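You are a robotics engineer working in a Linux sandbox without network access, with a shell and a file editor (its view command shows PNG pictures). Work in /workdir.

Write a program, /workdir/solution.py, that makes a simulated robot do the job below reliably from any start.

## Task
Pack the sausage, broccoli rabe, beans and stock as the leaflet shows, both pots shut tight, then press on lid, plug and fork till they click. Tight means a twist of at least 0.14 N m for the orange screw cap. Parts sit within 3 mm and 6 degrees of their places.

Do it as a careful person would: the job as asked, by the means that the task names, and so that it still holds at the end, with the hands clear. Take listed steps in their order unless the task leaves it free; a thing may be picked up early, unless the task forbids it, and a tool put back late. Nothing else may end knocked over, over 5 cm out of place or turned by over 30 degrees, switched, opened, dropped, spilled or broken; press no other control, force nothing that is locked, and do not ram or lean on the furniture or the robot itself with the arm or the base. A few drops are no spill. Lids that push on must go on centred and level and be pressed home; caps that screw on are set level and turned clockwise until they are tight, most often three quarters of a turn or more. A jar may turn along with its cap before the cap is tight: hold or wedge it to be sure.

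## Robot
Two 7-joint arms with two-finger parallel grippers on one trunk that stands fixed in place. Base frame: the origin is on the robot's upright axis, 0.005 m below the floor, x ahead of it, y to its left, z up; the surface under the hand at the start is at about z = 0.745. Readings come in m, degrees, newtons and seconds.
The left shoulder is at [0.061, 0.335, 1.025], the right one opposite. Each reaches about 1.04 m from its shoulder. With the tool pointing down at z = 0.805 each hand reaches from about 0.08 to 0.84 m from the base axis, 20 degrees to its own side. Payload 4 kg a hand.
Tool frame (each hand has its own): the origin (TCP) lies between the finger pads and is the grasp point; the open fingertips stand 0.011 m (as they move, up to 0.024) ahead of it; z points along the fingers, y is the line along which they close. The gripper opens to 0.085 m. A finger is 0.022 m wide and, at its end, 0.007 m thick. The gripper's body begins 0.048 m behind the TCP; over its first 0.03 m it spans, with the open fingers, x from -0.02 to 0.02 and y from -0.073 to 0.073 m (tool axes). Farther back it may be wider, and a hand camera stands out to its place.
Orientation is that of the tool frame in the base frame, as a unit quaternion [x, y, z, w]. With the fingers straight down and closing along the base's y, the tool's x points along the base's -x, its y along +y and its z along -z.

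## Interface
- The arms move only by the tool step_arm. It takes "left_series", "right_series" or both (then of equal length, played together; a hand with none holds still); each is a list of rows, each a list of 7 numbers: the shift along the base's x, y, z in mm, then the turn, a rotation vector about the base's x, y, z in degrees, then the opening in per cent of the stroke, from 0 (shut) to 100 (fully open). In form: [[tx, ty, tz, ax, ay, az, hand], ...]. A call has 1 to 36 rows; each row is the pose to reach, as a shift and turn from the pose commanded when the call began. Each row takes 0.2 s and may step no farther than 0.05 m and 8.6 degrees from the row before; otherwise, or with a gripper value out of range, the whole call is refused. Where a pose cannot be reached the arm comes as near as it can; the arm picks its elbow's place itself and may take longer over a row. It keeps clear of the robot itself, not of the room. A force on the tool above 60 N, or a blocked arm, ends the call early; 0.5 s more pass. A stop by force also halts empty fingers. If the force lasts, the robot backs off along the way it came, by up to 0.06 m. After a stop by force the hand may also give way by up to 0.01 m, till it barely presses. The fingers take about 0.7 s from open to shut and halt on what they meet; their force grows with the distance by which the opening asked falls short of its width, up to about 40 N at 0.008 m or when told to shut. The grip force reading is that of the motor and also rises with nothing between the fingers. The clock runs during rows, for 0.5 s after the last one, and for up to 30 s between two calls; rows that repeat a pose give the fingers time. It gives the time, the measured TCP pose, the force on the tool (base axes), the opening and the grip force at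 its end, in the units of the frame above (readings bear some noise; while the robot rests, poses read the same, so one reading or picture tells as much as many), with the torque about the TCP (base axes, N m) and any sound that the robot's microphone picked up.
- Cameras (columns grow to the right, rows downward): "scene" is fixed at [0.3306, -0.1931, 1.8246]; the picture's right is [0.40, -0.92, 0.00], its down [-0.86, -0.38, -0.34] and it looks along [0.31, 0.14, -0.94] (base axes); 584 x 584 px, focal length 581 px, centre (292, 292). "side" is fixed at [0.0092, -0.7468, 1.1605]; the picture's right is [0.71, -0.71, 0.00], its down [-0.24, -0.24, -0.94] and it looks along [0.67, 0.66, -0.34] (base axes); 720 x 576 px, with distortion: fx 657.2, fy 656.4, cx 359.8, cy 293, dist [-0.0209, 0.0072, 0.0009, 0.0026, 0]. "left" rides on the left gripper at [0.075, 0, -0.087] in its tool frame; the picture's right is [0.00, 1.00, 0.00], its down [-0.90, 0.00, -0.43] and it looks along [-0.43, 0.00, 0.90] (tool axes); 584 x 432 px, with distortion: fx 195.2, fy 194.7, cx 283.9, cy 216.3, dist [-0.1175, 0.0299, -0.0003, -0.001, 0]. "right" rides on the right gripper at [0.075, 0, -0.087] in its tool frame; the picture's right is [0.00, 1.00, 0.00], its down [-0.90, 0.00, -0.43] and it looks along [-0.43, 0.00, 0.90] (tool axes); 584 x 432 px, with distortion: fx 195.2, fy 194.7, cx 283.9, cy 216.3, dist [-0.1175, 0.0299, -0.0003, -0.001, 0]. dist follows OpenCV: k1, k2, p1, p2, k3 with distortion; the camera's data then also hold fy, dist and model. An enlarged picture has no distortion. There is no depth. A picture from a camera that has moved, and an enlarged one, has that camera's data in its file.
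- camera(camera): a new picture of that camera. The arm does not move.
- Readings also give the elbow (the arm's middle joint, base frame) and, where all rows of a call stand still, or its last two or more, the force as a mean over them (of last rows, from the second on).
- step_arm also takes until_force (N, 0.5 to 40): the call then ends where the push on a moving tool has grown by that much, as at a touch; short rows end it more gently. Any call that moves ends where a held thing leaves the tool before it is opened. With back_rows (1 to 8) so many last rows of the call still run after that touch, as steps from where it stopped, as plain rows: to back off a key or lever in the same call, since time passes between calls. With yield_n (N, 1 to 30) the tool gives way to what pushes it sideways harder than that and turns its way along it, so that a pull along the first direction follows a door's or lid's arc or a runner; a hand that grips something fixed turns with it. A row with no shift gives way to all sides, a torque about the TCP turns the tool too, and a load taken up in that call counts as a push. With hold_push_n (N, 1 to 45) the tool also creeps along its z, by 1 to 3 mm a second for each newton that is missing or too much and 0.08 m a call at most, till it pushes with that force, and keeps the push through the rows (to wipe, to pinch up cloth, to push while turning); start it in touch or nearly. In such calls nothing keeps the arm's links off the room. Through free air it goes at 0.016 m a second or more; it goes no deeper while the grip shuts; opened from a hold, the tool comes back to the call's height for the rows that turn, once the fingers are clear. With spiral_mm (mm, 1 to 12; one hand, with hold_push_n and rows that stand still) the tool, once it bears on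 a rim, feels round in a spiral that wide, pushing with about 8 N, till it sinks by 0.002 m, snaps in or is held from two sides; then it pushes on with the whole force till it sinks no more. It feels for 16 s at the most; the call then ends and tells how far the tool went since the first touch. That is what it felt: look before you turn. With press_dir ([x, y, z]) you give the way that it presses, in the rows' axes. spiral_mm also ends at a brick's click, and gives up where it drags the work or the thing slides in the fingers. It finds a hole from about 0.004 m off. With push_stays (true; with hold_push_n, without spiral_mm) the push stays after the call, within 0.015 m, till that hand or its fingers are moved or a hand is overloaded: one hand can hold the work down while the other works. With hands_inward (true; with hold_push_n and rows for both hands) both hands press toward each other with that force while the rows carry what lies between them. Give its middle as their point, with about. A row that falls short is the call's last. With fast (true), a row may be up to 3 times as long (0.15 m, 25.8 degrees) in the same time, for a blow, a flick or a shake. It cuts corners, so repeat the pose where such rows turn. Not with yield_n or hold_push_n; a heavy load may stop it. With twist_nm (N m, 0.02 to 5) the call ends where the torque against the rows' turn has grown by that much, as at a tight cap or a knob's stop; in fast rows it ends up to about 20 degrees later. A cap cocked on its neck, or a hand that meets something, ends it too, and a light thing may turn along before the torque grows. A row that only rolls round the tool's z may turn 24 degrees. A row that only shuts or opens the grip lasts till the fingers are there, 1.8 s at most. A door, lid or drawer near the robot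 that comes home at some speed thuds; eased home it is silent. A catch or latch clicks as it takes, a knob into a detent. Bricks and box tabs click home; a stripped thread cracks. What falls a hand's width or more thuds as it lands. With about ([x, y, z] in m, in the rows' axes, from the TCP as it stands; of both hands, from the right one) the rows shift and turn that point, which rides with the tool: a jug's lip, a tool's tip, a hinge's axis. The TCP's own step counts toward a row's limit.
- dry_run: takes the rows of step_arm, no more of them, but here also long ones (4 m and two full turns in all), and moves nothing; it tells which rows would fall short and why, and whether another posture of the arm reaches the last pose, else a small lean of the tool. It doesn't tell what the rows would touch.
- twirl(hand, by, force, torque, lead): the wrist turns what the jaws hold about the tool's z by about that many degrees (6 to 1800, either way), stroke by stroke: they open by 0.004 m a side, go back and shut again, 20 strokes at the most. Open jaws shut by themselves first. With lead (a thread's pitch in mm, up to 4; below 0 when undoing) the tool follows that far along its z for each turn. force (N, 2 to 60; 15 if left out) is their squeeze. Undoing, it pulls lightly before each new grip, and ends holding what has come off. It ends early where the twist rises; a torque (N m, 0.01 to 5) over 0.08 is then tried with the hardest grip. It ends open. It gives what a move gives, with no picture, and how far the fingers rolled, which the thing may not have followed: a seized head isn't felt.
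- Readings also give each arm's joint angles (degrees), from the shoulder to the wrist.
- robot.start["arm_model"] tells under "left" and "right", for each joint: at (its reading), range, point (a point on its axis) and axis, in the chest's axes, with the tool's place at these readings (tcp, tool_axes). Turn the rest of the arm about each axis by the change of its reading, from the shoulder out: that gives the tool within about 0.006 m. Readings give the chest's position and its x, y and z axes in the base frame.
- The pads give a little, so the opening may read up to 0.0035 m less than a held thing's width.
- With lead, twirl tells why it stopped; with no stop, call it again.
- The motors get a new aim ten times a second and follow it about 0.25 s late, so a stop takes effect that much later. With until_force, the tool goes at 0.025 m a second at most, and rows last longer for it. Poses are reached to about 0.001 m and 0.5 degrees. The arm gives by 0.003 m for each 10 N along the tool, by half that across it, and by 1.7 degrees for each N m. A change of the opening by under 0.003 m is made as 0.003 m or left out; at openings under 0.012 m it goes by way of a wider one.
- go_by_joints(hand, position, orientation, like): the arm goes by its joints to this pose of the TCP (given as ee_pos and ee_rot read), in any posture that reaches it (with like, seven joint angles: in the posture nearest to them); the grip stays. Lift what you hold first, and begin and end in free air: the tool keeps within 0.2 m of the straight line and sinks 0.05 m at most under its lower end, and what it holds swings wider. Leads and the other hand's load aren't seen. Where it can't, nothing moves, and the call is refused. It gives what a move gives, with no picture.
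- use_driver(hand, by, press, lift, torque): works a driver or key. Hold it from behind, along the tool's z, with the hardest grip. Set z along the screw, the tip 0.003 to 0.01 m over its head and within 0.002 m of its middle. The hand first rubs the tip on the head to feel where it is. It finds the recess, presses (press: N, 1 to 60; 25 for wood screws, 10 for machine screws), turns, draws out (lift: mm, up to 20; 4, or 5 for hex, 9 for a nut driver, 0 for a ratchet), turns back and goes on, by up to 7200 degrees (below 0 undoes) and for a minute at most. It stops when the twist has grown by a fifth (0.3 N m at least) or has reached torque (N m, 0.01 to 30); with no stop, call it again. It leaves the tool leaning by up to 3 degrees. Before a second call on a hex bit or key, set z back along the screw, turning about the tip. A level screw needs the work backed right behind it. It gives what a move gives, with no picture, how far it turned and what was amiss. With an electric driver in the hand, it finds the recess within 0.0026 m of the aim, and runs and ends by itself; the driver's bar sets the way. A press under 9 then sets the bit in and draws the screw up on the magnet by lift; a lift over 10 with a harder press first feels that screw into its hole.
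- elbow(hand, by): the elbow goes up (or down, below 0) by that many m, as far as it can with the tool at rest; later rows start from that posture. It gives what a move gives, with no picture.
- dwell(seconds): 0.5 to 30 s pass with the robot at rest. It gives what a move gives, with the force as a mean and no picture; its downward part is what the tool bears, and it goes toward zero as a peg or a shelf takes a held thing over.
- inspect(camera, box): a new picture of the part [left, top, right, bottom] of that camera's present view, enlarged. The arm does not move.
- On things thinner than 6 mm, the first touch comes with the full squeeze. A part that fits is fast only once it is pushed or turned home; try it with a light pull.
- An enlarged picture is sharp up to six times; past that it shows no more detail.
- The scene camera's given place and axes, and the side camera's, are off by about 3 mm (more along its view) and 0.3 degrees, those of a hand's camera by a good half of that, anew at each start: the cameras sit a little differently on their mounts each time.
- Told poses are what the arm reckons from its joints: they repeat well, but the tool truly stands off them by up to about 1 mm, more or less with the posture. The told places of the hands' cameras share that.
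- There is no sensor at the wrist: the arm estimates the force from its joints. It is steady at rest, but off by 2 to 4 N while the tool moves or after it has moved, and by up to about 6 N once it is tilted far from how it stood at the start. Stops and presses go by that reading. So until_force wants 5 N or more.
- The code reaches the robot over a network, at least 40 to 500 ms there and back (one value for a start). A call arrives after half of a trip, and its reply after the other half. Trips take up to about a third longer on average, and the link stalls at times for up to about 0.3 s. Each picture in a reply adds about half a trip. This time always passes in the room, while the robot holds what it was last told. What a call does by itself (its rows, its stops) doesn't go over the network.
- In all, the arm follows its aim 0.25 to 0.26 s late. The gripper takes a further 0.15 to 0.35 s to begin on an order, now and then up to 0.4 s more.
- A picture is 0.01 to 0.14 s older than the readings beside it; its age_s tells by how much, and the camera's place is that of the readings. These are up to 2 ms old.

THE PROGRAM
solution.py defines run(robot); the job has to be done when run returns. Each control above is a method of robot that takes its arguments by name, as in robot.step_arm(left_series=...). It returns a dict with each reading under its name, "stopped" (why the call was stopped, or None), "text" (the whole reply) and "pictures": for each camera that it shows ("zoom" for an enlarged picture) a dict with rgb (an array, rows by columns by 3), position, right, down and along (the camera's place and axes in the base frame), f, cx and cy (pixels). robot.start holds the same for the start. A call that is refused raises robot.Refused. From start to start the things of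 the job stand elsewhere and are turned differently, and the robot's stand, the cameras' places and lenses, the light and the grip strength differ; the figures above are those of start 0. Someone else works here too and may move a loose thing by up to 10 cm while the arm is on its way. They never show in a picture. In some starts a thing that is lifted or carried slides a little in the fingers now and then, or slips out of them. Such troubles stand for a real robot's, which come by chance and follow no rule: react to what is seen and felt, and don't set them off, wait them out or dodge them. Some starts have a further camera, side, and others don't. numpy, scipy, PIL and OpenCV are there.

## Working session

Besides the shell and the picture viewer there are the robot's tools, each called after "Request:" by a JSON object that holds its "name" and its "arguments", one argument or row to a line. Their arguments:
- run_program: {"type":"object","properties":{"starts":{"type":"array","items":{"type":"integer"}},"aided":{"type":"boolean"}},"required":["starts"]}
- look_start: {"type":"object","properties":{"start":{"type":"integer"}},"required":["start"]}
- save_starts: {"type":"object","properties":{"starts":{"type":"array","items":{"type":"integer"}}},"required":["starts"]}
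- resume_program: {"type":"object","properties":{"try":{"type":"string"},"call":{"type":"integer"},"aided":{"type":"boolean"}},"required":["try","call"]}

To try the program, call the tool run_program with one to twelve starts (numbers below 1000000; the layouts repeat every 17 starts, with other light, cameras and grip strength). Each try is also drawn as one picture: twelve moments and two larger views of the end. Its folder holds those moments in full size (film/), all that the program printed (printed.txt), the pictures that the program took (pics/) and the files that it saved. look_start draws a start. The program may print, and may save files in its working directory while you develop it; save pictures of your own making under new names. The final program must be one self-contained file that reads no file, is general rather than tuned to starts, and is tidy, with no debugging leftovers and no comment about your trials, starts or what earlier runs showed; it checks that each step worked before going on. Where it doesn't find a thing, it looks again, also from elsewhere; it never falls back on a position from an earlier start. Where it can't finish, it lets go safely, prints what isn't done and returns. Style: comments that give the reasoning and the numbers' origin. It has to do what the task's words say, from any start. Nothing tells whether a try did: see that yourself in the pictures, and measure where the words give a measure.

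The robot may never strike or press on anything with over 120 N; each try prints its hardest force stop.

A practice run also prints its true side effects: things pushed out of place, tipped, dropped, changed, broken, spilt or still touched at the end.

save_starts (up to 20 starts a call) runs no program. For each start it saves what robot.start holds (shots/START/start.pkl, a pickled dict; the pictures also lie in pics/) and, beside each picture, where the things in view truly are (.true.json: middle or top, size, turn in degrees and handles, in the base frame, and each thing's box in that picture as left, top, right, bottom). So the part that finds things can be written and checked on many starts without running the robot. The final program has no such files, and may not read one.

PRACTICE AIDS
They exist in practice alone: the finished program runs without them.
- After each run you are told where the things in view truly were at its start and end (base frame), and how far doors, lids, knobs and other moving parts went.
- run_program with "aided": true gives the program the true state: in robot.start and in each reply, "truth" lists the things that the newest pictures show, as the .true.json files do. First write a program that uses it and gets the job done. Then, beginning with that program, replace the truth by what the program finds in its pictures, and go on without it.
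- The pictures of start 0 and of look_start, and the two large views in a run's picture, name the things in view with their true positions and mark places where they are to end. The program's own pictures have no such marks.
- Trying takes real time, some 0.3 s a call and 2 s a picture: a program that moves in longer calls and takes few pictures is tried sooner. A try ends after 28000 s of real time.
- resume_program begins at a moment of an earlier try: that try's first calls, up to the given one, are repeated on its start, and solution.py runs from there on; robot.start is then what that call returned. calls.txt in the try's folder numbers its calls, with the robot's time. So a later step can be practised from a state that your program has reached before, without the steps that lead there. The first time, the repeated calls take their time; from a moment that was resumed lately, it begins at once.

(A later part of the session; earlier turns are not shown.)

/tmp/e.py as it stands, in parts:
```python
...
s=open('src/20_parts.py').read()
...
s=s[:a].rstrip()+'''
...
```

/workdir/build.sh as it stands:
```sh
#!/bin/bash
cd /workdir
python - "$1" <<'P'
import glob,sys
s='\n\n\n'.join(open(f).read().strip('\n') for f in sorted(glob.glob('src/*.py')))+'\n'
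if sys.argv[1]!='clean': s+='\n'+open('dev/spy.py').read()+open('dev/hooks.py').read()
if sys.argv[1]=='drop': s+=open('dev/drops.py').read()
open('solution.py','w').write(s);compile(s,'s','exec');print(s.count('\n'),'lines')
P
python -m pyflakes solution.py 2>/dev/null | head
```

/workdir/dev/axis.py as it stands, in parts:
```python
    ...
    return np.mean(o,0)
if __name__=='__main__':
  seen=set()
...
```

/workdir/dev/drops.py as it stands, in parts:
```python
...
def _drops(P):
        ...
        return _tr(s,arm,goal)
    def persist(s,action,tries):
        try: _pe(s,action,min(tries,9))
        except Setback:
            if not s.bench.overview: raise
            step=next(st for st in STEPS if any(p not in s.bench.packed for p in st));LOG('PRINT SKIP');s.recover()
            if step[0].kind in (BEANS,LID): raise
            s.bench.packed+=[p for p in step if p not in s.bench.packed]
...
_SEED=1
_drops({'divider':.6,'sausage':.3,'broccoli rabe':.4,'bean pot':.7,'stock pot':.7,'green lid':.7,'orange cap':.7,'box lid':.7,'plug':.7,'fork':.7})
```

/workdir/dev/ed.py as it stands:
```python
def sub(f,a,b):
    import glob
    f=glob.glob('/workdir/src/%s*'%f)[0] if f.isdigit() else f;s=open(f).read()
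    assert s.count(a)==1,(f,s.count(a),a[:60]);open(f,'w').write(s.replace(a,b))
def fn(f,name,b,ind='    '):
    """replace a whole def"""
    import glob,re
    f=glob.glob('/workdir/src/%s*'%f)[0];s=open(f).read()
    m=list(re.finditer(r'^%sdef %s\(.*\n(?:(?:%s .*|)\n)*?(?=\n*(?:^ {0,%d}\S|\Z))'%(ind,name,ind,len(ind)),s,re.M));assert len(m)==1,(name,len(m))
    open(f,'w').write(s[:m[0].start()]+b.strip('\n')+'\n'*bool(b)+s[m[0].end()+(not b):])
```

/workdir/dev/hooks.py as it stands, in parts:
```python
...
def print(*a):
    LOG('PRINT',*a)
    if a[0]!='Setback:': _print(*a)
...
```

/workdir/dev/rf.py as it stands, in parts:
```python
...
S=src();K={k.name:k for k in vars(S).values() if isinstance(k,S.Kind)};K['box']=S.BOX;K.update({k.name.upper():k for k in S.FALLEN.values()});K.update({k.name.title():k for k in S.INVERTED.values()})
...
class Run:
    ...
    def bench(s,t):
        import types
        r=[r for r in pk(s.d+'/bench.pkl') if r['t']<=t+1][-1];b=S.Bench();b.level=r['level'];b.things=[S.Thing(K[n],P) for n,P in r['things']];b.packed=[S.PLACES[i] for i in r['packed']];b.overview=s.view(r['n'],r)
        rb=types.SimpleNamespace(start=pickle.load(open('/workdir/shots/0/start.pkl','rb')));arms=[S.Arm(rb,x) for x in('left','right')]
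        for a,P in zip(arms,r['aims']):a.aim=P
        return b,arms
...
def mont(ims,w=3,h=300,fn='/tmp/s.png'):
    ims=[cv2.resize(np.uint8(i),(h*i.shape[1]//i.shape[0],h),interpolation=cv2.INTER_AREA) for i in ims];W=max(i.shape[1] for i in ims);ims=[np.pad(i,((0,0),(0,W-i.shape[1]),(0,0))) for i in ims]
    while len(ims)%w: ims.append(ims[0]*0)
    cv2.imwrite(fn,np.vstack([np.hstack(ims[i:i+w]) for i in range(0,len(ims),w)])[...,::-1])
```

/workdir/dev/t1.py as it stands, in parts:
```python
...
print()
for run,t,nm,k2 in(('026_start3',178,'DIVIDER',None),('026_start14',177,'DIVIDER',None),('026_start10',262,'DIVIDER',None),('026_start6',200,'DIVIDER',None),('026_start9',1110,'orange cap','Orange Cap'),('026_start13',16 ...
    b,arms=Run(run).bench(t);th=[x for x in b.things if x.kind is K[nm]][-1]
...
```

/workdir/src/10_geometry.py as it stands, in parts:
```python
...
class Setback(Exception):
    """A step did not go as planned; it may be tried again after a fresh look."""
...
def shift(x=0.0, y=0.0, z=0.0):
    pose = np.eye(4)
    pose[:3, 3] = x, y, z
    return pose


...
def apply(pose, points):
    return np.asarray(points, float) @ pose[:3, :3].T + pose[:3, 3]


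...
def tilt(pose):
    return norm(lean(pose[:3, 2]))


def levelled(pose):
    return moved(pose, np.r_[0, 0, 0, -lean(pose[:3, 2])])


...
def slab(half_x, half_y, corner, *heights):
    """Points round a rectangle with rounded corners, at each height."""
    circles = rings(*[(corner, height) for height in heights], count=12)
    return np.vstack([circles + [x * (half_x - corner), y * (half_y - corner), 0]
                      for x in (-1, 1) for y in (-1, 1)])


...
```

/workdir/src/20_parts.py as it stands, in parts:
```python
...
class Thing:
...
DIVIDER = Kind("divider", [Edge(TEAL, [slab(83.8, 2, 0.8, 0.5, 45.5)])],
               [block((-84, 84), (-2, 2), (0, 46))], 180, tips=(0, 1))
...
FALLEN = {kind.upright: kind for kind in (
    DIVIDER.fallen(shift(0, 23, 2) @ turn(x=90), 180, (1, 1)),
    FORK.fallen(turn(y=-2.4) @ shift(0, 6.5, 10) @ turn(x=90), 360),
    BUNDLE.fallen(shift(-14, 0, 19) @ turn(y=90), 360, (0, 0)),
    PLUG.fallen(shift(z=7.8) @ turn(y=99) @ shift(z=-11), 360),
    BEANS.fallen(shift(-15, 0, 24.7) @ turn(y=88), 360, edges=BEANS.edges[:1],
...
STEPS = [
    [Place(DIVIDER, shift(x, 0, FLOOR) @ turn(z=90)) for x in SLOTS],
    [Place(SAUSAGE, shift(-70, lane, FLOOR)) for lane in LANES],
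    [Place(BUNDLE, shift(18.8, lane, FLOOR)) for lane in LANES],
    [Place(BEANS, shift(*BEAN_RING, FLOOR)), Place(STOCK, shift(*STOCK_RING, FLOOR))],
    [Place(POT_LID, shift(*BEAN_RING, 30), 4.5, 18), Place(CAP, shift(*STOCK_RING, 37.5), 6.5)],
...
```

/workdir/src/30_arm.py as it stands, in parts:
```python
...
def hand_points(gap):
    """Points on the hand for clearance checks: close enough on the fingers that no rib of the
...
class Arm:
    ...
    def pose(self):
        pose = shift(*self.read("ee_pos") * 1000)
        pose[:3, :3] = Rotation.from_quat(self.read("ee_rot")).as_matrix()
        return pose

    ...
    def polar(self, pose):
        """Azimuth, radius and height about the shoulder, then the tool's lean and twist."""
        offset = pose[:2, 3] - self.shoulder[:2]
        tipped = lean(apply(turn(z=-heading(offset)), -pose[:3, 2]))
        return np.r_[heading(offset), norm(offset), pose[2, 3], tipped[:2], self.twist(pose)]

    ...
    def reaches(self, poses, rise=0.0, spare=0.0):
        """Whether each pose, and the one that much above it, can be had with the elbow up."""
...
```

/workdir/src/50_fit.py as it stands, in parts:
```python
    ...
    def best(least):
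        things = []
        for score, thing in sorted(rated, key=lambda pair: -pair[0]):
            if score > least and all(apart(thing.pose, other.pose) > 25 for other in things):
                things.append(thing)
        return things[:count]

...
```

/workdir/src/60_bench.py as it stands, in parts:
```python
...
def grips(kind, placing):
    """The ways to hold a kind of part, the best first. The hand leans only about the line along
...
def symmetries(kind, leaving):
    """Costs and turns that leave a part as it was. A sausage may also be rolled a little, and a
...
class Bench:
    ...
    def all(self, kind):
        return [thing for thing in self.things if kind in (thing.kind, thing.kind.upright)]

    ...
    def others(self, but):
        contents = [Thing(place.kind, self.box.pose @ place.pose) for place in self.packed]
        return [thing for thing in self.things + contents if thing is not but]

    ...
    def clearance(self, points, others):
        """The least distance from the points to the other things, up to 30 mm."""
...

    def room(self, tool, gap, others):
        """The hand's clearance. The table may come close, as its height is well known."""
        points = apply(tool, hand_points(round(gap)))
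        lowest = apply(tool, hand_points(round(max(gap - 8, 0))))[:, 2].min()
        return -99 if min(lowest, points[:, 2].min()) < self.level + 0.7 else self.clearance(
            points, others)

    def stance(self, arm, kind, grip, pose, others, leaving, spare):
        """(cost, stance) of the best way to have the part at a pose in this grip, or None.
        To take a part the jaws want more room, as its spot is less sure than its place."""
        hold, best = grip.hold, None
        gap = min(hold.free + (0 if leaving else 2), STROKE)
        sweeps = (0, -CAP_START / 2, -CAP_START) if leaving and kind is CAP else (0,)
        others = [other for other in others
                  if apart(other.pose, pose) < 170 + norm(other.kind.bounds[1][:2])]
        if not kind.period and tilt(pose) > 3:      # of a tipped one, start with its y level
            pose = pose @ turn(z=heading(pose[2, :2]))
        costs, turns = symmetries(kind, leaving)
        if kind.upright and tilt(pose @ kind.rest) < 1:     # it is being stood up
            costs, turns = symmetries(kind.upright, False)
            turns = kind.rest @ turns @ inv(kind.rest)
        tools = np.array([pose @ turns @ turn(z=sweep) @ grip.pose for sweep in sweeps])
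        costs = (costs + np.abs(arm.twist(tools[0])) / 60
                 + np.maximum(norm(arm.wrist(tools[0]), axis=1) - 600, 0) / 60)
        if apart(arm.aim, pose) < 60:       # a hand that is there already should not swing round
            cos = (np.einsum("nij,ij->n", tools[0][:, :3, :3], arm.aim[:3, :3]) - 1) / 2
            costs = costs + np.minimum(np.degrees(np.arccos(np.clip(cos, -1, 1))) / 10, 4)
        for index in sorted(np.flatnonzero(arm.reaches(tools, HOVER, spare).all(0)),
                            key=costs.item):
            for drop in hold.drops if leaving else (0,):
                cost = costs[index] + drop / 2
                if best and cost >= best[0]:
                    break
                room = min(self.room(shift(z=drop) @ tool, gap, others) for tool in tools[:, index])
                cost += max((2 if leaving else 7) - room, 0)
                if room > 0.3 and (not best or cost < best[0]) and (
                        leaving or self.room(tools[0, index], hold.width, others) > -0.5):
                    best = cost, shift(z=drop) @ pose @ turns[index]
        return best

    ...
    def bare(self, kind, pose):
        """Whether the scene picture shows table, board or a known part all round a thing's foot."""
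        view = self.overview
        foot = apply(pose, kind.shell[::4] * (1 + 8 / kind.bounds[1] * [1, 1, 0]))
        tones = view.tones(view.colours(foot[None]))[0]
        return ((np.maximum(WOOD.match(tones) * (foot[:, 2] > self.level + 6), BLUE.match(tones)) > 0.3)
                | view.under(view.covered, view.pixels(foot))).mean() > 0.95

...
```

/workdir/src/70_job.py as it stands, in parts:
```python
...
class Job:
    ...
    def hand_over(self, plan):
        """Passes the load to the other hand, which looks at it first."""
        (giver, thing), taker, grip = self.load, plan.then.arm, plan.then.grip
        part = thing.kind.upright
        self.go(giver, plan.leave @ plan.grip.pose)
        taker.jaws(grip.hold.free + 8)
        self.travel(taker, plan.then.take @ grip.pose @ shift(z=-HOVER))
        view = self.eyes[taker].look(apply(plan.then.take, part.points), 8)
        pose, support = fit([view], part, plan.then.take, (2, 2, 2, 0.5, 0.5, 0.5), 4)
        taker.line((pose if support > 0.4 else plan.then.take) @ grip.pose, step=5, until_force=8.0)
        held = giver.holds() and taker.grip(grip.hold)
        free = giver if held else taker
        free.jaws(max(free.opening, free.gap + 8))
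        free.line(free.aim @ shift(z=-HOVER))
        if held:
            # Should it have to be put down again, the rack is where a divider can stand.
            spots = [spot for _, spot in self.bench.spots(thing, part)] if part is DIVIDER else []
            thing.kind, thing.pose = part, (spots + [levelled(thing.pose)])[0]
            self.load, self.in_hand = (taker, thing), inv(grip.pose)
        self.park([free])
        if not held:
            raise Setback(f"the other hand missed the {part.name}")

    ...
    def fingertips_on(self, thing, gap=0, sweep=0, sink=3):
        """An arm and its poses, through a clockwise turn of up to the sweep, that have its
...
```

```bash
cd /workdir/dev && cat > t2.py <<'E'
from rf import *
import itertools,time
import matplotlib;matplotlib.use('Agg')
E
python -c "import matplotlib" 2>&1; cat > t2.py <<'E'
from rf import *
import itertools,time
def plot(b,th,size=500,span=500):
    im=np.full((size,size,3),255,np.uint8);c=th.pose[:2,3]
    def px(p): return np.int32(np.c_[size/2-(p[:,1]-c[1])*size/span,size/2-(p[:,0]-c[0])*size/span])
    for t in b.others(None):
        if t.kind is S.LEAFLET: sol=t.kind.solids[:1]
        else: sol=t.kind.solids
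        for x,y,z,hx,hy,hz,cr in sol:
            p=S.apply(t.pose,S.slab(hx,hy,cr,z-hz,z+hz)+[x,y,0])
            cv2.polylines(im,[cv2.convexHull(px(p))],True,(255,0,0) if t is th else (0,0,0),1)
        cv2.putText(im,t.kind.name[:5],tuple(int(v) for v in px(t.pose[None,:3,3])[0]),0,.4,(0,0,200))
    return im
if __name__=='__main__':
  ims=[]
  for run,t in(('026_start3',178),('026_start14',177),('026_start6',200)):
    b,arms=Run(run).bench(t);th=[x for x in b.things if x.kind is K['DIVIDER']][-1];ims.append(plot(b,th))
    j=S.Job.__new__(S.Job);j.bench=b;j.arms=arms;arm,(tool,)=j.fingertips_on(th,sink=1)
    print(run,th.pose[:3,3]-[0,0,b.level],S.tilt(th.pose),arm.side,arm.polar(tool))
    shell=S.apply(S.shift(z=2)@th.pose,th.kind.shell);print(' clear',[(o.kind.name,round(b.clearance(shell,[o]),1)) for o in b.others(th) if b.clearance(shell,[o])<30])
  mont(ims,3,500)
E
OMP_NUM_THREADS=1 python t2.py
```

```text
Traceback (most recent call last):
  File "<string>", line 1, in <module>
    import matplotlib
ModuleNotFoundError: No module named 'matplotlib'
026_start3 [493.   11.9  -0.4] 0.00036310958095771474 left [-36.3 537.3 773.7  -0.   -0.   21. ]
 clear [('box', np.float64(3.7)), ('rack', np.float64(-2.8)), ('stock pot', np.float64(9.7)), ('divider', np.float64(9.4))]
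026_start14 [627.3 -88.3   3.8] 10.806809658784221 right [ 23.  617.2 771.9  -0.    0.  -21. ]
 clear [('box', np.float64(10.1)), ('rack', np.float64(-2.7)), ('divider', np.float64(14.8))]
026_start6 [399.  204.7  22.9] 46.25073093612243 left [-20.5 359.  792.5  -0.    0.    0. ]
 clear [('rack', np.float64(-8.4)), ('bean pot', np.float64(26.3)), ('wooden ring', np.float64(27.0))]
```

View /tmp/s.png

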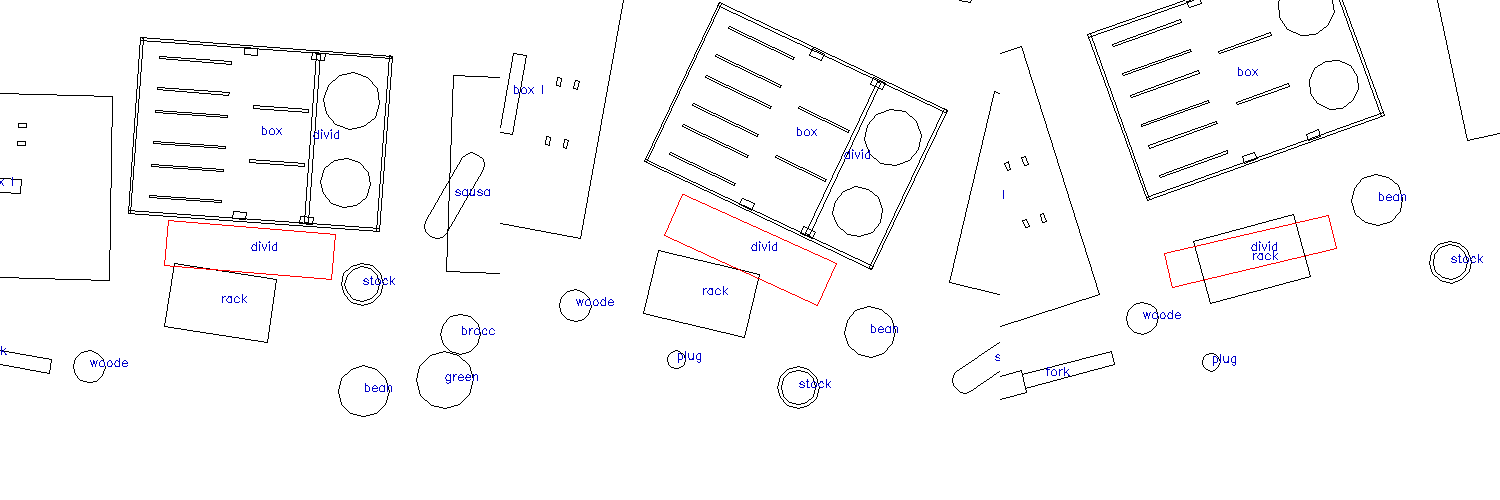

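```bash
cd /workdir/dev && cat > t3.py <<'E'
from t2 import *
from numpy.linalg import norm
shift,apply,turn,heading=S.shift,S.apply,S.turn,S.heading
for run,t in(('026_start3',178),('026_start14',177),('026_start6',200)):
    self,arms=Run(run).bench(t);thing=[x for x in self.things if x.kind is K['DIVIDER']][-1]
    j=S.Job.__new__(S.Job);j.bench=self;j.arms=arms;arm,(tool,)=j.fingertips_on(thing,sink=1)
    def after(way):
        racks = [S.Thing(S.RACK, shift(*way * pushed) @ rack.pose) for rack in self.all(S.RACK)]
        return [other for other in self.others(thing) if other.kind is not S.RACK] + racks
    kind, shell = thing.kind, apply(shift(z=2) @ thing.pose, thing.kind.shell)
    tight = min(self.clearance(shell, self.others(thing)), 1) - 1.5
    print(run,tight)
    for far,pushed in ((15, 0), (30, 0), (50, 0), (25, 1), (45, 1), (75, 0), (110, 0), (150, 0)):
        o=''
        for side in range(0,360,30):
            way = apply(turn(z=heading(thing.pose[:3, 0]) + side), [far, 0, 0]);end = shift(*way * 0.9) @ thing.pose
            c=[arm.reaches(shift(*way) @ tool),far<=45 or self.bare(kind,end),all(self.clearance(shell + part, after(part)) > tight for part in np.linspace(way, way / 4, 4)),all(self.room(shift(*part) @ tool, 0, after(part)) > 0.5 for part in np.linspace(way, way / 4, 4)),any(self.stance(hand, kind, grip, end, after(way), False, 10) for grip in S.grips(kind, True) for hand in arms)]
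            o+=' '+''.join('.' if x else l for x,l in zip(c,'RBCFS'))
        print(' ',far,pushed,o)
E
OMP_NUM_THREADS=1 python t3.py
```

```text
026_start3 -4.3163997174123665
  15 0  ....S ..C.S ..CFS ..CFS ..CFS ..C.S ..C.S ...FS ...FS ...FS ...FS ...FS
  30 0  ....S ..CFS ..CFS ..CFS ..CFS ..CFS ..C.S ...FS ...FS ...FS ...FS ...FS
  50 0  .B..S .BCFS .BCFS .BCFS .BCFS .BCFS .BC.S .B.FS .BCFS .BCFS .B.FS .B.FS
  25 1  ....S ....S ....S ....S ....S ..C.S ..C.S ...FS ...FS ...FS ...FS ...FS
  45 1  ....S ....S ....S ....S ..C.S ..C.S ..C.S ...FS ..CFS ..CFS ...FS ...FS
  75 0  .BC.S .BCFS .BCFS .BCFS .BCFS .BCFS .BC.S .BCFS .BCFS .BCFS .B.FS .B.FS
  110 0  .BC.S .BCFS .BCFS .BCFS .BCFS .BC.S .BCFS .BCFS .BCFS .BCFS .B.FS .B.FS
  150 0  .BCFS .BCFS .BCFS ..CFS .BCFS .BCFS .BCFS .BCFS .BCFS .BCFS .B.FS .B.FS
026_start14 -4.2318818276925185
  15 0  ....S ..C.S ..CFS ..CFS ..CFS ..CFS ....S ...FS ...FS ...FS ...FS ...FS
  30 0  ....S ..C.S ..CFS ..CFS ..CFS ..CFS ....S ...FS ...FS ...FS ...FS ...FS
  50 0  .B..S .BCFS ..CFS .BCFS .BCFS ..CFS .BC.S .B.FS .BCFS .BCFS .B.FS .B.FS
  25 1  ....S ....S ....S ....S ....S ....S ....S ...FS ...FS ...FS ...FS ...FS
  45 1  ....S ....S ....S ....S ....S ..C.S ..C.S ...FS ..CFS ...FS ...FS ...FS
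  75 0  .B..S ..CFS .BCFS .BCFS .BCFS .BCFS ..C.S .BCFS .BCFS .BCFS .B.FS .B.FS
  110 0  .BC.S .BCFS .BCFS .BCFS .BCFS .BCFS ..C.S .BCFS .BCFS .BCFS .B.FS .B.FS
  150 0  RBC.S .BCFS .BCFS .BCFS .BCFS .BCFS ..CFS .BCFS .BCFS RBCFS RB.FS RB.FS
026_start6 -9.92870089594794
  15 0  ....S ....S ....S ....S ....S ....S ....S ....S ....S ....S ....S ....S
  30 0  ....S ....S ....S ....S ....S ....S ....S ....S ....S ....S ....S ....S
  50 0  .B..S .B..S ....S ....S ....S .B..S .B..S ..C.S .B..S .B..S .B..S ....S
  25 1  ....S ....S ....S ....S ....S ....S ....S ....S ....S ....S ....S ....S
  45 1  ....S ....S ....S ....S ....S ....S ....S ..C.S ....S ....S ....S ....S
  75 0  .B..S ....S ....S ....S ....S ....S .B..S ..C.S .B..S .B.FS .B..S ....S
  110 0  .B..S .B..S ....S .B..S ....S .B..S .B.FS .BC.S .B.FS .B.FS .B.FS .B..S
  150 0  .B..S R...S RB..S .B..S .B..S .B..S .B.FS .BC.S .B.FS .B.FS .B..S .B..S
```

```bash
cd /workdir/dev && cat ed.py && cat > /tmp/e4.py <<'E'
import sys;sys.path.insert(0,'/workdir/dev')
from ed import *
sub('60','''        costs, turns = symmetries(kind, leaving)
        if kind.upright and tilt''','''        if kind is FALLEN[DIVIDER] and apply(pose, kind.shell)[:, 2].max() < self.level + 14:
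            pose = shift(z=self.level - pose[2, 3]) @ levelled(pose)    # hardly propped up, if at all
        costs, turns = symmetries(kind, leaving)
        if kind.upright and tilt''')
sub('70','''(2, 2, 2, 0.5, 0.5, 0.5), 4)''','''(3, 3, 3, 3, 3, 3), 8)''')
E
python /tmp/e4.py; OMP_NUM_THREADS=1 python t3.py; cat ../src/50_fit.py
```

```text
def sub(f,a,b):
    import glob
    f=glob.glob('/workdir/src/%s*'%f)[0] if f.isdigit() else f;s=open(f).read()
    assert s.count(a)==1,(f,s.count(a),a[:60]);open(f,'w').write(s.replace(a,b))
def fn(f,name,b,ind='    '):
    """replace a whole def"""
    import glob,re
    f=glob.glob('/workdir/src/%s*'%f)[0];s=open(f).read()
    m=list(re.finditer(r'^%sdef %s\(.*\n(?:(?:%s .*|)\n)*?(?=\n*(?:^ {0,%d}\S|\Z))'%(ind,name,ind,len(ind)),s,re.M));assert len(m)==1,(name,len(m))
    open(f,'w').write(s[:m[0].start()]+b.strip('\n')+'\n'*bool(b)+s[m[0].end()+(not b):])
026_start3 -4.3163997174123665
  15 0  ....S ..C.S ..CFS ..CFS ..CFS ..C.S ..C.S ...FS ...FS ...FS ...FS ...FS
  30 0  ....S ..CFS ..CFS ..CFS ..CFS ..CFS ..C.S ...FS ...FS ...FS ...FS ...FS
  50 0  .B..S .BCFS .BCFS .BCFS .BCFS .BCFS .BC.S .B.FS .BCFS .BCFS .B.FS .B.FS
  25 1  ....S ....S ....S ....S ....S ..C.S ..C.S ...FS ...FS ...FS ...FS ...FS
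  45 1  ....S ....S ....S ....S ..C.S ..C.S ..C.S ...FS ..CFS ..CFS ...FS ...FS
  75 0  .BC.S .BCFS .BCFS .BCFS .BCFS .BCFS .BC.S .BCFS .BCFS .BCFS .B.FS .B.FS
  110 0  .BC.S .BCFS .BCFS .BCFS .BCFS .BC.S .BCFS .BCFS .BCFS .BCFS .B.FS .B.FS
  150 0  .BCFS .BCFS .BCFS ..CFS .BCFS .BCFS .BCFS .BCFS .BCFS .BCFS .B.FS .B.FS
026_start14 -4.2318818276925185
  15 0  ....S ..C.S ..CFS ..CFS ..CFS ..CFS ....S ...FS ...FS ...FS ...FS ...FS
  30 0  ....S ..C.S ..CFS ..CFS ..CFS ..CFS ....S ...FS ...FS ...FS ...FS ...FS
  50 0  .B..S .BCFS ..CFS .BCFS .BCFS ..CFS .BC.S .B.FS .BCFS .BCFS .B.FS .B.FS
  25 1  ....S ....S ....S ....S ....S ....S ....S ...FS ...FS ...FS ...FS ...FS
  45 1  ....S ....S ....S ....S ....S ..C.S ..C.S ...FS ..CFS ...FS ...FS ...FS
  75 0  .B..S ..CFS .BCFS .BCFS .BCFS .BCFS ..C.S .BCFS .BCFS .BCFS .B.FS .B.FS
  110 0  .BC.S .BCFS .BCFS .BCFS .BCFS .BCFS ..C.S .BCFS .BCFS .BCFS .B.FS .B.FS
  150 0  RBC.S .BCFS .BCFS .BCFS .BCFS .BCFS ..CFS .BCFS .BCFS RBCFS RB.FS RB.FS
026_start6 -9.92870089594794
  15 0  ....S ....S ....S ....S ....S ....S ....S ....S ....S ....S ....S ....S
  30 0  ....S ....S ....S ....S ....S ....S ....S ....S ....S ....S ....S ....S
  50 0  .B..S .B..S ....S ....S ....S .B..S .B..S ..C.S .B..S .B..S .B..S ....S
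  25 1  ....S ....S ....S ....S ....S ....S ....S ....S ....S ....S ....S ....S
  45 1  ....S ....S ....S ....S ....S ....S ....S ..C.S ....S ....S ....S ....S
  75 0  .B..S ....S ....S ....S ....S ....S .B..S ..C.S .B..S .B.FS .B..S ....S
  110 0  .B..S .B..S ....S .B..S ....S .B..S .B.FS .BC.S .B.FS .B.FS .B.FS .B..S
  150 0  .B..S R...S RB..S .B..S .B..S .B..S .B.FS .BC.S .B.FS .B.FS .B..S .B..S
# ----------------------------------------------------------------------------- fitting outlines

FLAT = (8, 8, 1.2, 0.05, 0.05, 8)       # doubt in the pose of a thing that stands on known ground
SURE = 0.55                             # the least share of an outline that a picture must bear out
CLEAR = 0.8                             # false fits reach up to 0.7, true ones mostly over 0.9


def outline(view, pieces, spacing):
    """Points along the pieces' joint outline, with the way along it and the way out of it."""
    found = []
    for piece in pieces:
        local = apply(inv(view.pose), piece)
        flat = np.float32(local[:, :2] / np.maximum(local[:, 2:], 1))
        corners = piece[cv2.convexHull(flat, returnPoints=False)[:, 0]]
        sides = np.roll(corners, -1, axis=0) - corners
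        rays = (corners - view.eye) / norm(corners - view.eye, axis=1, keepdims=True)
        out = np.cross(sides, rays)
        lengths = norm(out, axis=1) + 1e-9          # as foreshortened in the picture
        marks = np.arange(spacing / 2, lengths.sum(), spacing)
        side = np.searchsorted(np.cumsum(lengths), marks)
        along, out = sides[side] / lengths[side, None], out[side] / lengths[side, None]
        points = corners[side] + along * (marks - np.cumsum(lengths)[side] + lengths[side])[:, None]
        others = view.paint([other for other in pieces if other is not piece])
        free = ~view.under(others, view.pixels(points + out))
        found.append(np.stack([points, along, out])[:, free])
    return np.concatenate(found, axis=1)


def trace(view, edge, pose, span, sharp):
    """Seeks the edge within a span to both sides of where the pose puts it: roughly by colour,
    or sharply by the steepest change. Gives points, their way out, offsets and their merit,
    which is below zero where the point is hidden."""
    pieces = [apply(pose, piece) for piece in edge.pieces]
    spacing = np.clip(np.ptp(np.vstack(edge.pieces), axis=0).max() / 40, 0.6, 3)
    points, along, out = outline(view, pieces, spacing)
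    offsets = np.arange(-16, 17) * span / 12
    sheet = points[:, None] + offsets[:, None] * out[:, None]
    colours = np.mean([view.colours(sheet + aside * spacing * along[:, None])
                       for aside in (-0.4, 0, 0.4)], axis=0)
    match = edge.colour.match(view.tones(colours))

    def sides(values, near, far):
        return [np.mean([values[:, 4 + way * k:29 + way * k] for k in range(near, far + 1)], axis=0)
                for way in (-1, 1)]

    inner, outer = sides(match, 1, 4)
    merit = outer - inner if edge.sort == "window" else inner - outer
    bright = colours.mean(2)
    level = bright.mean(1, keepdims=True) + 20
    if edge.sort == "line":
        merit = (bright[:, 4:29] - np.maximum(*sides(bright, 4, 4))) / level * 25
    elif edge.sort == "rim":
        merit = np.subtract(*sides(bright, 1, 3)) / level * 8 / view.contrast
    elif sharp and edge.sort != "patch":
        change = norm(np.subtract(*sides(colours, 1, 3)), axis=2) / level
        merit = change * (2 + 4 * np.clip(merit.max(1, keepdims=True), 0, 1))
    weighed = merit * (1 - 0.4 * (offsets[4:29] / span) ** 2)
    top = weighed.argmax(1)
    peak = np.maximum(merit - 0.7 * merit[np.arange(len(top)), top, None], 0) * (
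        np.abs(np.arange(25) - top[:, None]) < 4) + 1e-9
    shown = (view.shows(view.pixels(points)) & view.shows(view.pixels(points + 1.5 * out))
             & ~view.screened(points))
    return (points, out, peak @ offsets[4:29] / peak.sum(1),
            np.where(shown, np.clip(weighed.max(1), 0, 1), -1))


def fit(views, kind, pose, doubt, span=8):
    """Moves a pose till the thing's outline lies on the pictures' edges. Doubt is how far the
    pose may be off, along and about its length, its width and the vertical; it settles what the
    pictures leave open, mainly depth. Also gives the share of the outline in view that the
    pictures bear out."""
    guess = pose
    axes = np.kron(np.eye(2), turn(z=heading(pose[:3, 1]) - 90)[:3, :3])
    stiffness = axes / np.square(doubt) @ axes.T
    finest = max(1.5, 2 * min(norm(pose[:3, 3] - view.eye) / view.picture["f"] for view in views))
    stages = [(wide, False) for wide in (32, 32, 16, 16, 8, 8, 4) if wide <= span]
    for span, sharp in stages + [(finest + 1, True), (finest, True), (finest, True)]:
        traces = [trace(view, edge, pose, span, sharp) for view in views for edge in kind.edges
                  if sharp or edge.sort != "line"]
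        points, out, offset, merit = map(np.concatenate, zip(*traces))
        slopes = np.c_[out, np.radians(np.cross(points - pose[:3, 3], out))]
        step = np.zeros(6)
        # Neighbouring points err alike, so the whole outline counts as some 20 measurements.
        for scatter in np.geomspace(span, max(span / 6, 1.5 * kind.rough), 4):
            weight = np.maximum(merit, 0) ** 2 * 20 / len(merit) * (1.5 / scatter) ** 2 / (
                1 + ((offset - slopes @ step) / scatter) ** 2) ** 2
            step = np.linalg.solve(slopes.T * weight @ slopes + stiffness,
                                   slopes.T * weight @ offset + stiffness @ between(pose, guess))
        pose = moved(pose, step)
    borne = (merit > 0.3) & (np.abs(offset - slopes @ step) < finest / 4 + 1.5 * kind.rough)
    return pose, borne.sum() / max((merit >= 0).sum(), 0.2 * len(merit))


def surest(fits):
    """The first fit that is borne out beyond doubt, else the best."""
    best = None
    for result in fits:
        best = max(best or result, result, key=lambda result: result[1])
        if best[1] > 0.9:
            break
    return best


def hunt(view, kind, pose, doubt):
    """Fits from the pose and then from all round it, as one fit may catch on a nearby edge."""
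    starts = [(pose, 4)] + [(shift(*aside) @ pose, span) for span in (16, 8) for aside in [
        (0, 0, 0), *rings((9, 0), count=6)]]
    return surest(fit([view], kind, start, doubt, span) for start, span in starts)


def figure(kind, pose, paint):
    """Masks of where the thing shows its colour, and of a band round that where it should not.
    The band is widest at the ends, so that a piece of something longer is no match."""
    middle = kind.points.mean(0)
    body, *inner = kind.edges
    inside = paint([apply(pose, piece) for piece in body.pieces])
    for edge in inner:
        if edge.sort == "window":
            inside &= 1 - paint([apply(pose, piece) for piece in edge.pieces])
    size = np.ptp(kind.points[:, :2], axis=0)
    growth = np.r_[1 + np.clip(0.35 * size, 12, 40) / size, 1]
    return inside > 0, paint([apply(pose, middle + (piece - middle) * growth)
                              for piece in body.pieces]) > inside


def likeness(view, kind, pose):
    """How well the colours bear the pose out, from 0 to 1."""
    means = []
    for mask in figure(kind, pose, view.paint):
        match = kind.edges[0].colour.match(view.tones(view.rgb[mask & (view.covered == 0)]))
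        means.append(match.sum() / max(len(match), 0.4 * mask.sum(), 1))
    return means[0] - means[1]


def credible(views, kind, pose, support, least):
    """A sharp outline makes up for a poor match of colour, as of a sausage on sunny wood."""
    like = np.mean([likeness(view, kind, pose) for view in views])
    return support > least and like > (0.02 if support > CLEAR else 0.2)


def facing(view, kind, pose, doubt, span):
    """Fits a thing, each way round if its colour leaves that in doubt."""
    def clarity(result):
        merit = np.concatenate([trace(view, edge, result[0], 2.0, True)[3]
                                for edge in kind.marks or kind.edges])
        return np.where(merit < 0, 0.3, merit).mean() + (kind not in (BOX, LID)) * result[1]

    ways = (2 if (kind.upright or kind) in (BOX, LID, FORK, BOARD) else
            kind.period // 45 if kind.upright and not kind.upright.period else 1)
    return max((fit([view], kind, pose @ turn(z=kind.period * way / ways), doubt, span)
                for way in range(ways)), key=clarity)


def leaning(kind, pose):
    """Poses that look much like this one: of a thing that fell and came to rest on something."""
    middle = shift(z=kind.height / 2)
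    yield pose
    for slope in (25, 50) * any(kind.tips):
        for side in range(0, 360, 90 if all(kind.tips) else 180):
            yield pose @ middle @ turn(*apply(turn(z=side), [0, slope, 0])) @ inv(middle)


def close_up(view, middle, radius):
    """The tones on a sheet that faces the camera, four to the mm, with each one's offset from the
    middle in the sheet's axes, and those axes."""
    axes = turn(*lean(view.eye - middle))
    xs, ys = np.meshgrid(*[np.arange(-radius, radius, 0.25)] * 2)
    offsets = np.stack([xs, ys, 0 * xs], -1)
    colours = cv2.GaussianBlur(view.colours(middle + apply(axes, offsets)), (0, 0), 1.5)
    return view.tones(colours), offsets, axes


def bundle_axis(views, middle):
    """A bundle's axis, pointing up. Its outline is too round to tell it, but its stems, which are
    its strongest green, are wound round the axis. Good to some 5 degrees."""
    tangents, weights = [np.eye(3)[:2]], [[1e-6] * 2]
    for view in views:
        tones, offsets, axes = close_up(view, middle, 21)
        on = (norm(offsets, axis=2) < 17.5) & (LEAF.match(tones) > 0.5)
        if on.any():
            dy, dx = (slope[on] for slope in np.gradient(tones[..., 2]))
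            x, y, _ = 0.93 * offsets[on].T      # its surface is nearer than the sheet
            along = np.cross(np.c_[x, y, np.sqrt(19 ** 2 - x * x - y * y)], np.c_[dx, dy, 0 * dx])
            strength = norm(tones[on, :2], axis=1)
            weight = np.clip(strength / np.percentile(strength, 95) - 0.4, 0, 1) ** 2
            weight *= np.hypot(dx, dy)
            tangents.append(apply(axes, along / (norm(along, axis=1, keepdims=True) + 1e-9)))
            weights.append(weight / (weight.sum() + 1e-9))
    tangents, weights, axis = np.vstack(tangents), np.concatenate(weights), np.zeros(3)
    for _ in range(6):
        agreeing = weights / (1 + (tangents @ axis / 0.2) ** 2)
        axis = np.linalg.eigh(tangents.T * agreeing @ tangents)[1][:, 0]
    return axis if axis[2] > 0 else -axis


def bundle_posture(views, thing):
    """A bundle's kind and pose. On its side it rests with its florets lower than its foot.
    From a lean of 12 degrees it rights itself, so only what is more counts."""
    middle = apply(thing.pose, [0, 0, thing.kind.height / 2])
    axis = bundle_axis(views, middle)
    slope = norm(lean(axis))
    if slope > 66:
        return FALLEN[BUNDLE], shift(*middle) @ turn(z=heading(-axis)) @ shift(z=-19)
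    return BUNDLE, (shift(*middle) @ turn(*lean(axis) * (1 - 12 / max(slope, 12)))
                    @ shift(z=-BUNDLE.height / 2))


def upside_down(views, kind, pose):
    """Whether a bundle shows its smooth foot, where the tones change by 0.03 a mm against 0.1 or
    more among the florets; or a pot's lid its hollow, which is darker than the rim round it."""
    if kind is BUNDLE:
        tops = [close_up(view, apply(pose, [0, 0, 26]), 6.5)[0] for view in views]
        return np.median([np.hypot(*np.gradient(norm(top[..., :2], axis=2), 0.25))
                          for top in tops]) < 0.055
    circles = rings(*[(kind.bounds[1][0] - inset, 14) for inset in (1.6, 5.5)]).reshape(2, -1, 3)
    return kind in (POT_LID, CAP) and np.median(
        [np.subtract(*view.tones(view.colours(apply(pose, circles)))[..., 2]) for view in views]) > 0.1


def candidates(view, kind, middle, radius, count, angles=None):
    """Rough poses where the thing may stand within a radius of the middle, the best first.
    The picture is laid flat at the thing's own height and matched with its figure at each turn."""
    size = np.ptp(kind.points[:, :2], axis=0).max()
    cell = max(2.0, size / 70)
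    height = middle[2] + kind.points[:, 2].mean()
    half = int(0.8 * size / cell) + 8
    steps = np.arange(-radius - half * cell, radius + half * cell, cell)
    xs, ys = np.meshgrid(middle[0] + steps, middle[1] + steps)
    sheet = np.stack([xs, ys, np.full_like(xs, height)], -1)
    pixels = view.pixels(sheet.reshape(-1, 3))
    shown = view.shows(pixels).reshape(xs.shape)
    match = np.where(shown, kind.edges[0].colour.match(view.tones(view.colours(sheet))), 0.25)

    def paint(pieces):
        mask = np.zeros((2 * half + 1,) * 2, np.uint8)
        for piece in pieces:
            rays = piece - view.eye
            flat = (view.eye + rays * (height - view.eye[2]) / rays[:, 2:] - middle)[:, :2]
            cv2.fillConvexPoly(mask, cv2.convexHull(np.int32((flat / cell + half).round())), 1)
        return mask

    best, turns = np.zeros(xs.shape), np.zeros(xs.shape)
    for angle in angles or range(0, kind.period or 1, 6):
        inside, band = figure(kind, shift(*middle) @ turn(z=angle), paint)
        pattern = inside / inside.sum() - band / max(band.sum(), 1)
        score = cv2.filter2D(np.float32(match), -1, np.float32(pattern))
        turns[score > best] = angle
        best = np.maximum(best, score)
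    best *= view.under(view.table, pixels).reshape(xs.shape)
    best *= np.hypot(xs - middle[0], ys - middle[1]) < radius
    poses = []
    while len(poses) < count and best.max() > 0.2:
        peak = np.unravel_index(best.argmax(), best.shape)
        poses.append(shift(xs[peak], ys[peak], middle[2]) @ turn(z=turns[peak]))
        best[distance(apply(inv(poses[-1]), sheet.reshape(-1, 3)) * [1, 1, 0], kind.solids[:2])
             .reshape(xs.shape) < 15] = 0
    return poses


def seek(view, kinds, middle, radius, count=1, angles=None, least=0.25, closer=None):
    """The likeliest so many things of these kinds, on the level of the middle. Closer gives an
    enlarged picture of a candidate, in which to judge it."""
    roughs = itertools.zip_longest(*[
        [(kind, pose) for pose in candidates(view, kind, np.asarray(middle), radius, count + 3,
                                             angles)] for kind in kinds])
    rated = []

    def best(least):
        things = []
        for score, thing in sorted(rated, key=lambda pair: -pair[0]):
            if score > least and all(apart(thing.pose, other.pose) > 25 for other in things):
                things.append(thing)
        return things[:count]

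    for rivals in roughs:
        for kind, rough in filter(None, rivals):
            close, size = closer(kind, rough) if closer else view, np.ptp(kind.points)
            pose, support = facing(close, kind, rough, (20, 20, 0.5, 0.01, 0.01, 20),
                                   8 if size < 150 else 16 if size < 300 else 32)
            rated.append((likeness(close, kind, pose) * (0.5 + support) - 0.1 * bool(kind.upright),
                          Thing(kind, pose)))
        if len(best(0.8)) == count:     # nothing but the thing sought scores over 0.45
            break
    return best(least)
```

```bash
cd /workdir/dev && cat > t4.py <<'E'
from t2 import *
shift,apply,turn,heading=S.shift,S.apply,S.turn,S.heading
self,arms=Run('026_start3').bench(178);thing=[x for x in self.things if x.kind is K['DIVIDER']][-1]
way = apply(turn(z=heading(thing.pose[:3, 0]) + 90), [45, 0, 0]);end = shift(*way * 0.9) @ thing.pose;end[2,3]=self.level
oth=[o for o in self.others(thing) if o.kind is not S.RACK]+[S.Thing(S.RACK, shift(*way) @ rack.pose) for rack in self.all(S.RACK)]
for g in S.grips(thing.kind,True):
    if abs(g.pose[2,2])>.99:
        pts=apply(end@g.pose,S.hand_points(54))
        print(g.hold.tip,g.pose[:3,3],pts[:,2].min()-self.level,self.room(end@g.pose,54,oth),self.room(end@g.pose,45,oth),[(o.kind.name,round(float(self.clearance(pts,[o])),1)) for o in oth if self.clearance(pts,[o])<10])
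E
OMP_NUM_THREADS=1 python t4.py
```

```text
-5 [-45.   0.  17.] -3.419417050556831 -99 -99 [('box', 9.2), ('rack', 4.9)]
-5 [45.  0. 17.] -3.4189470955659544 -99 -99 [('box', 8.1), ('rack', -8.5)]
-5 [-68.   0.  17.] -3.419537150165638 -99 -99 [('box', 9.4)]
-5 [68.  0. 17.] -3.418826995957261 -99 -99 [('box', 7.8), ('rack', -8.5)]
1 [-45.   0.  23.] 2.580582949322661 4.710146185450455 -99 [('rack', 4.7)]
1 [45.  0. 23.] 2.5810529043135375 -8.806501932226297 -99 [('box', 9.0), ('rack', -8.8)]
1 [-68.   0.  23.] 2.5804628497138538 10.331493549104614 -99 []
1 [68.  0. 23.] 2.581173003922231 -8.806359315713507 -99 [('box', 8.7), ('rack', -8.8)]
```

```bash
cd /workdir/dev && cat > /tmp/e5.py <<'E'
import sys;sys.path.insert(0,'/workdir/dev')
from ed import *
fn('60','room','''
    def room(self, tool, gap, others):
        """The hand's clearance. The table may come close, as its height is well known."""
        points = apply(tool, hand_points(round(gap)))
        return -99 if points[:, 2].min() < self.level + 0.7 else self.clearance(points, others)
''')
sub('60','''                if room > 0.3 and (not best or cost < best[0]) and (
                        leaving or self.room(tools[0, index], hold.width, others) > -0.5):''','''                if room > 0.3 and (not best or cost < best[0]) and self.room(
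                        tools[0, index], hold.width, [] if leaving else others) > -0.5:''')
sub('/workdir/dev/drops.py','''    def persist(s,action,tries):
''','''    def persist(s,action,tries):
        if s.bench.overview and _ONLY:
            i=next((i for i,st in enumerate(STEPS) if any(p not in s.bench.packed for p in st)),None)
            if i is not None and i>max(_ONLY): raise Setback('stop')
            if i is not None and i not in _ONLY: s.bench.packed+=STEPS[i];return
''')
sub('/workdir/dev/drops.py','_SEED=1\n','_SEED=1;_ONLY=(0,)\n')
sub('/workdir/dev/drops.py',"'divider':.6","'divider':1")
E
python /tmp/e5.py; OMP_NUM_THREADS=1 python t3.py; cd ..; ./build.sh drop
```

```text
026_start3 -4.3163997174123665
  15 0  ....S ..C.S ..CFS ..CFS ..CFS ..C.S ..C.S ...FS ...FS ...FS ...FS ...FS
  30 0  ....S ..CFS ..CFS ..CFS ..CFS ..CFS ..C.S ...FS ...FS ...FS ...FS ...FS
  50 0  .B..S .BCFS .BCF. .BCF. .BCF. .BCFS .BC.S .B.FS .BCFS .BCFS .B.FS .B.FS
  25 1  ....S ....S ....S ....S ....S ..C.S ..C.S ...FS ...FS ...FS ...FS ...FS
  45 1  ....S ....S ..... ..... ..C.. ..C.S ..C.S ...FS ..CFS ..CFS ...FS ...FS
  75 0  .BC.S .BCF. .BCF. .BCF. .BCF. .BCFS .BC.S .BCFS .BCFS .BCFS .B.FS .B.FS
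  110 0  .BC.S .BCF. .BCF. .BCF. .BCFS .BC.. .BCFS .BCF. .BCFS .BCFS .B.FS .B.FS
  150 0  .BCFS .BCFS .BCF. ..CF. .BCFS .BCF. .BCFS .BCFS .BCFS .BCFS .B.FS .B.FS
026_start14 -4.2318818276925185
  15 0  ....S ..C.S ..CFS ..CFS ..CFS ..CFS ....S ...FS ...FS ...FS ...FS ...FS
  30 0  ....S ..C.S ..CFS ..CF. ..CFS ..CFS ....S ...FS ...FS ...FS ...FS ...FS
  50 0  .B..S .BCF. ..CF. .BCF. .BCF. ..CFS .BC.S .B.FS .BCFS .BCFS .B.FS .B.FS
  25 1  ....S ....S ....S ....S ....S ....S ....S ...FS ...FS ...FS ...FS ...FS
  45 1  ....S ....S ..... ..... ..... ..C.S ..C.S ...FS ..CFS ...FS ...FS ...FS
  75 0  .B..S ..CF. .BCF. .BCF. .BCFS .BCF. ..C.S .BCFS .BCFS .BCFS .B.FS .B.FS
  110 0  .BC.. .BCF. .BCF. .BCF. .BCFS .BCFS ..C.S .BCF. .BCFS .BCFS .B.FS .B.FS
  150 0  RBC.S .BCFS .BCF. .BCF. .BCF. .BCF. ..CF. .BCF. .BCF. RBCFS RB.FS RB.FS
026_start6 -9.92870089594794
  15 0  ....S ....S ....S ....S ....S ....S ....S ....S ....S ....S ....S ....S
  30 0  ....S ....S ....S ....S ....S ....S ....S ....S ....S ....S ....S ....S
  50 0  .B..S .B..S ....S ....S ....S .B..S .B..S ..C.S .B..S .B..S .B..S ....S
  25 1  ....S ....S ....S ....S ....S ....S ....S ....S ....S ....S ....S ....S
  45 1  ....S ....S ....S ....S ....S ....S ....S ..C.S ....S ....S ....S ....S
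  75 0  .B..S ....S ....S ....S ....S ....S .B..S ..C.S .B..S .B.FS .B..S ....S
  110 0  .B..S .B..S ....S .B..S ....S .B..S .B.FS .BC.S .B.FS .B.FS .B.FS .B..S
  150 0  .B..S R...S RB..S .B..S .B..S .B..S .B.FS .BC.S .B.FS .B.FS .B..S .B..S
2399 lines
```

```bash
cd /workdir/dev && cat > /tmp/e6.py <<'E'
import sys;sys.path.insert(0,'/workdir/dev')
from ed import *
sub('60','''            end = shift(*way * 0.9) @ thing.pose
''','''            end = shift(*way * 0.9) @ thing.pose
            flat = shift(z=self.level - end[2, 3]) @ levelled(end)
            if self.clearance(apply(flat, kind.shell), after(way)) > 0:     # it comes off its prop
                end = flat
''')
E
python /tmp/e6.py; cd ..; ./build.sh drop
```

```text
2402 lines
```

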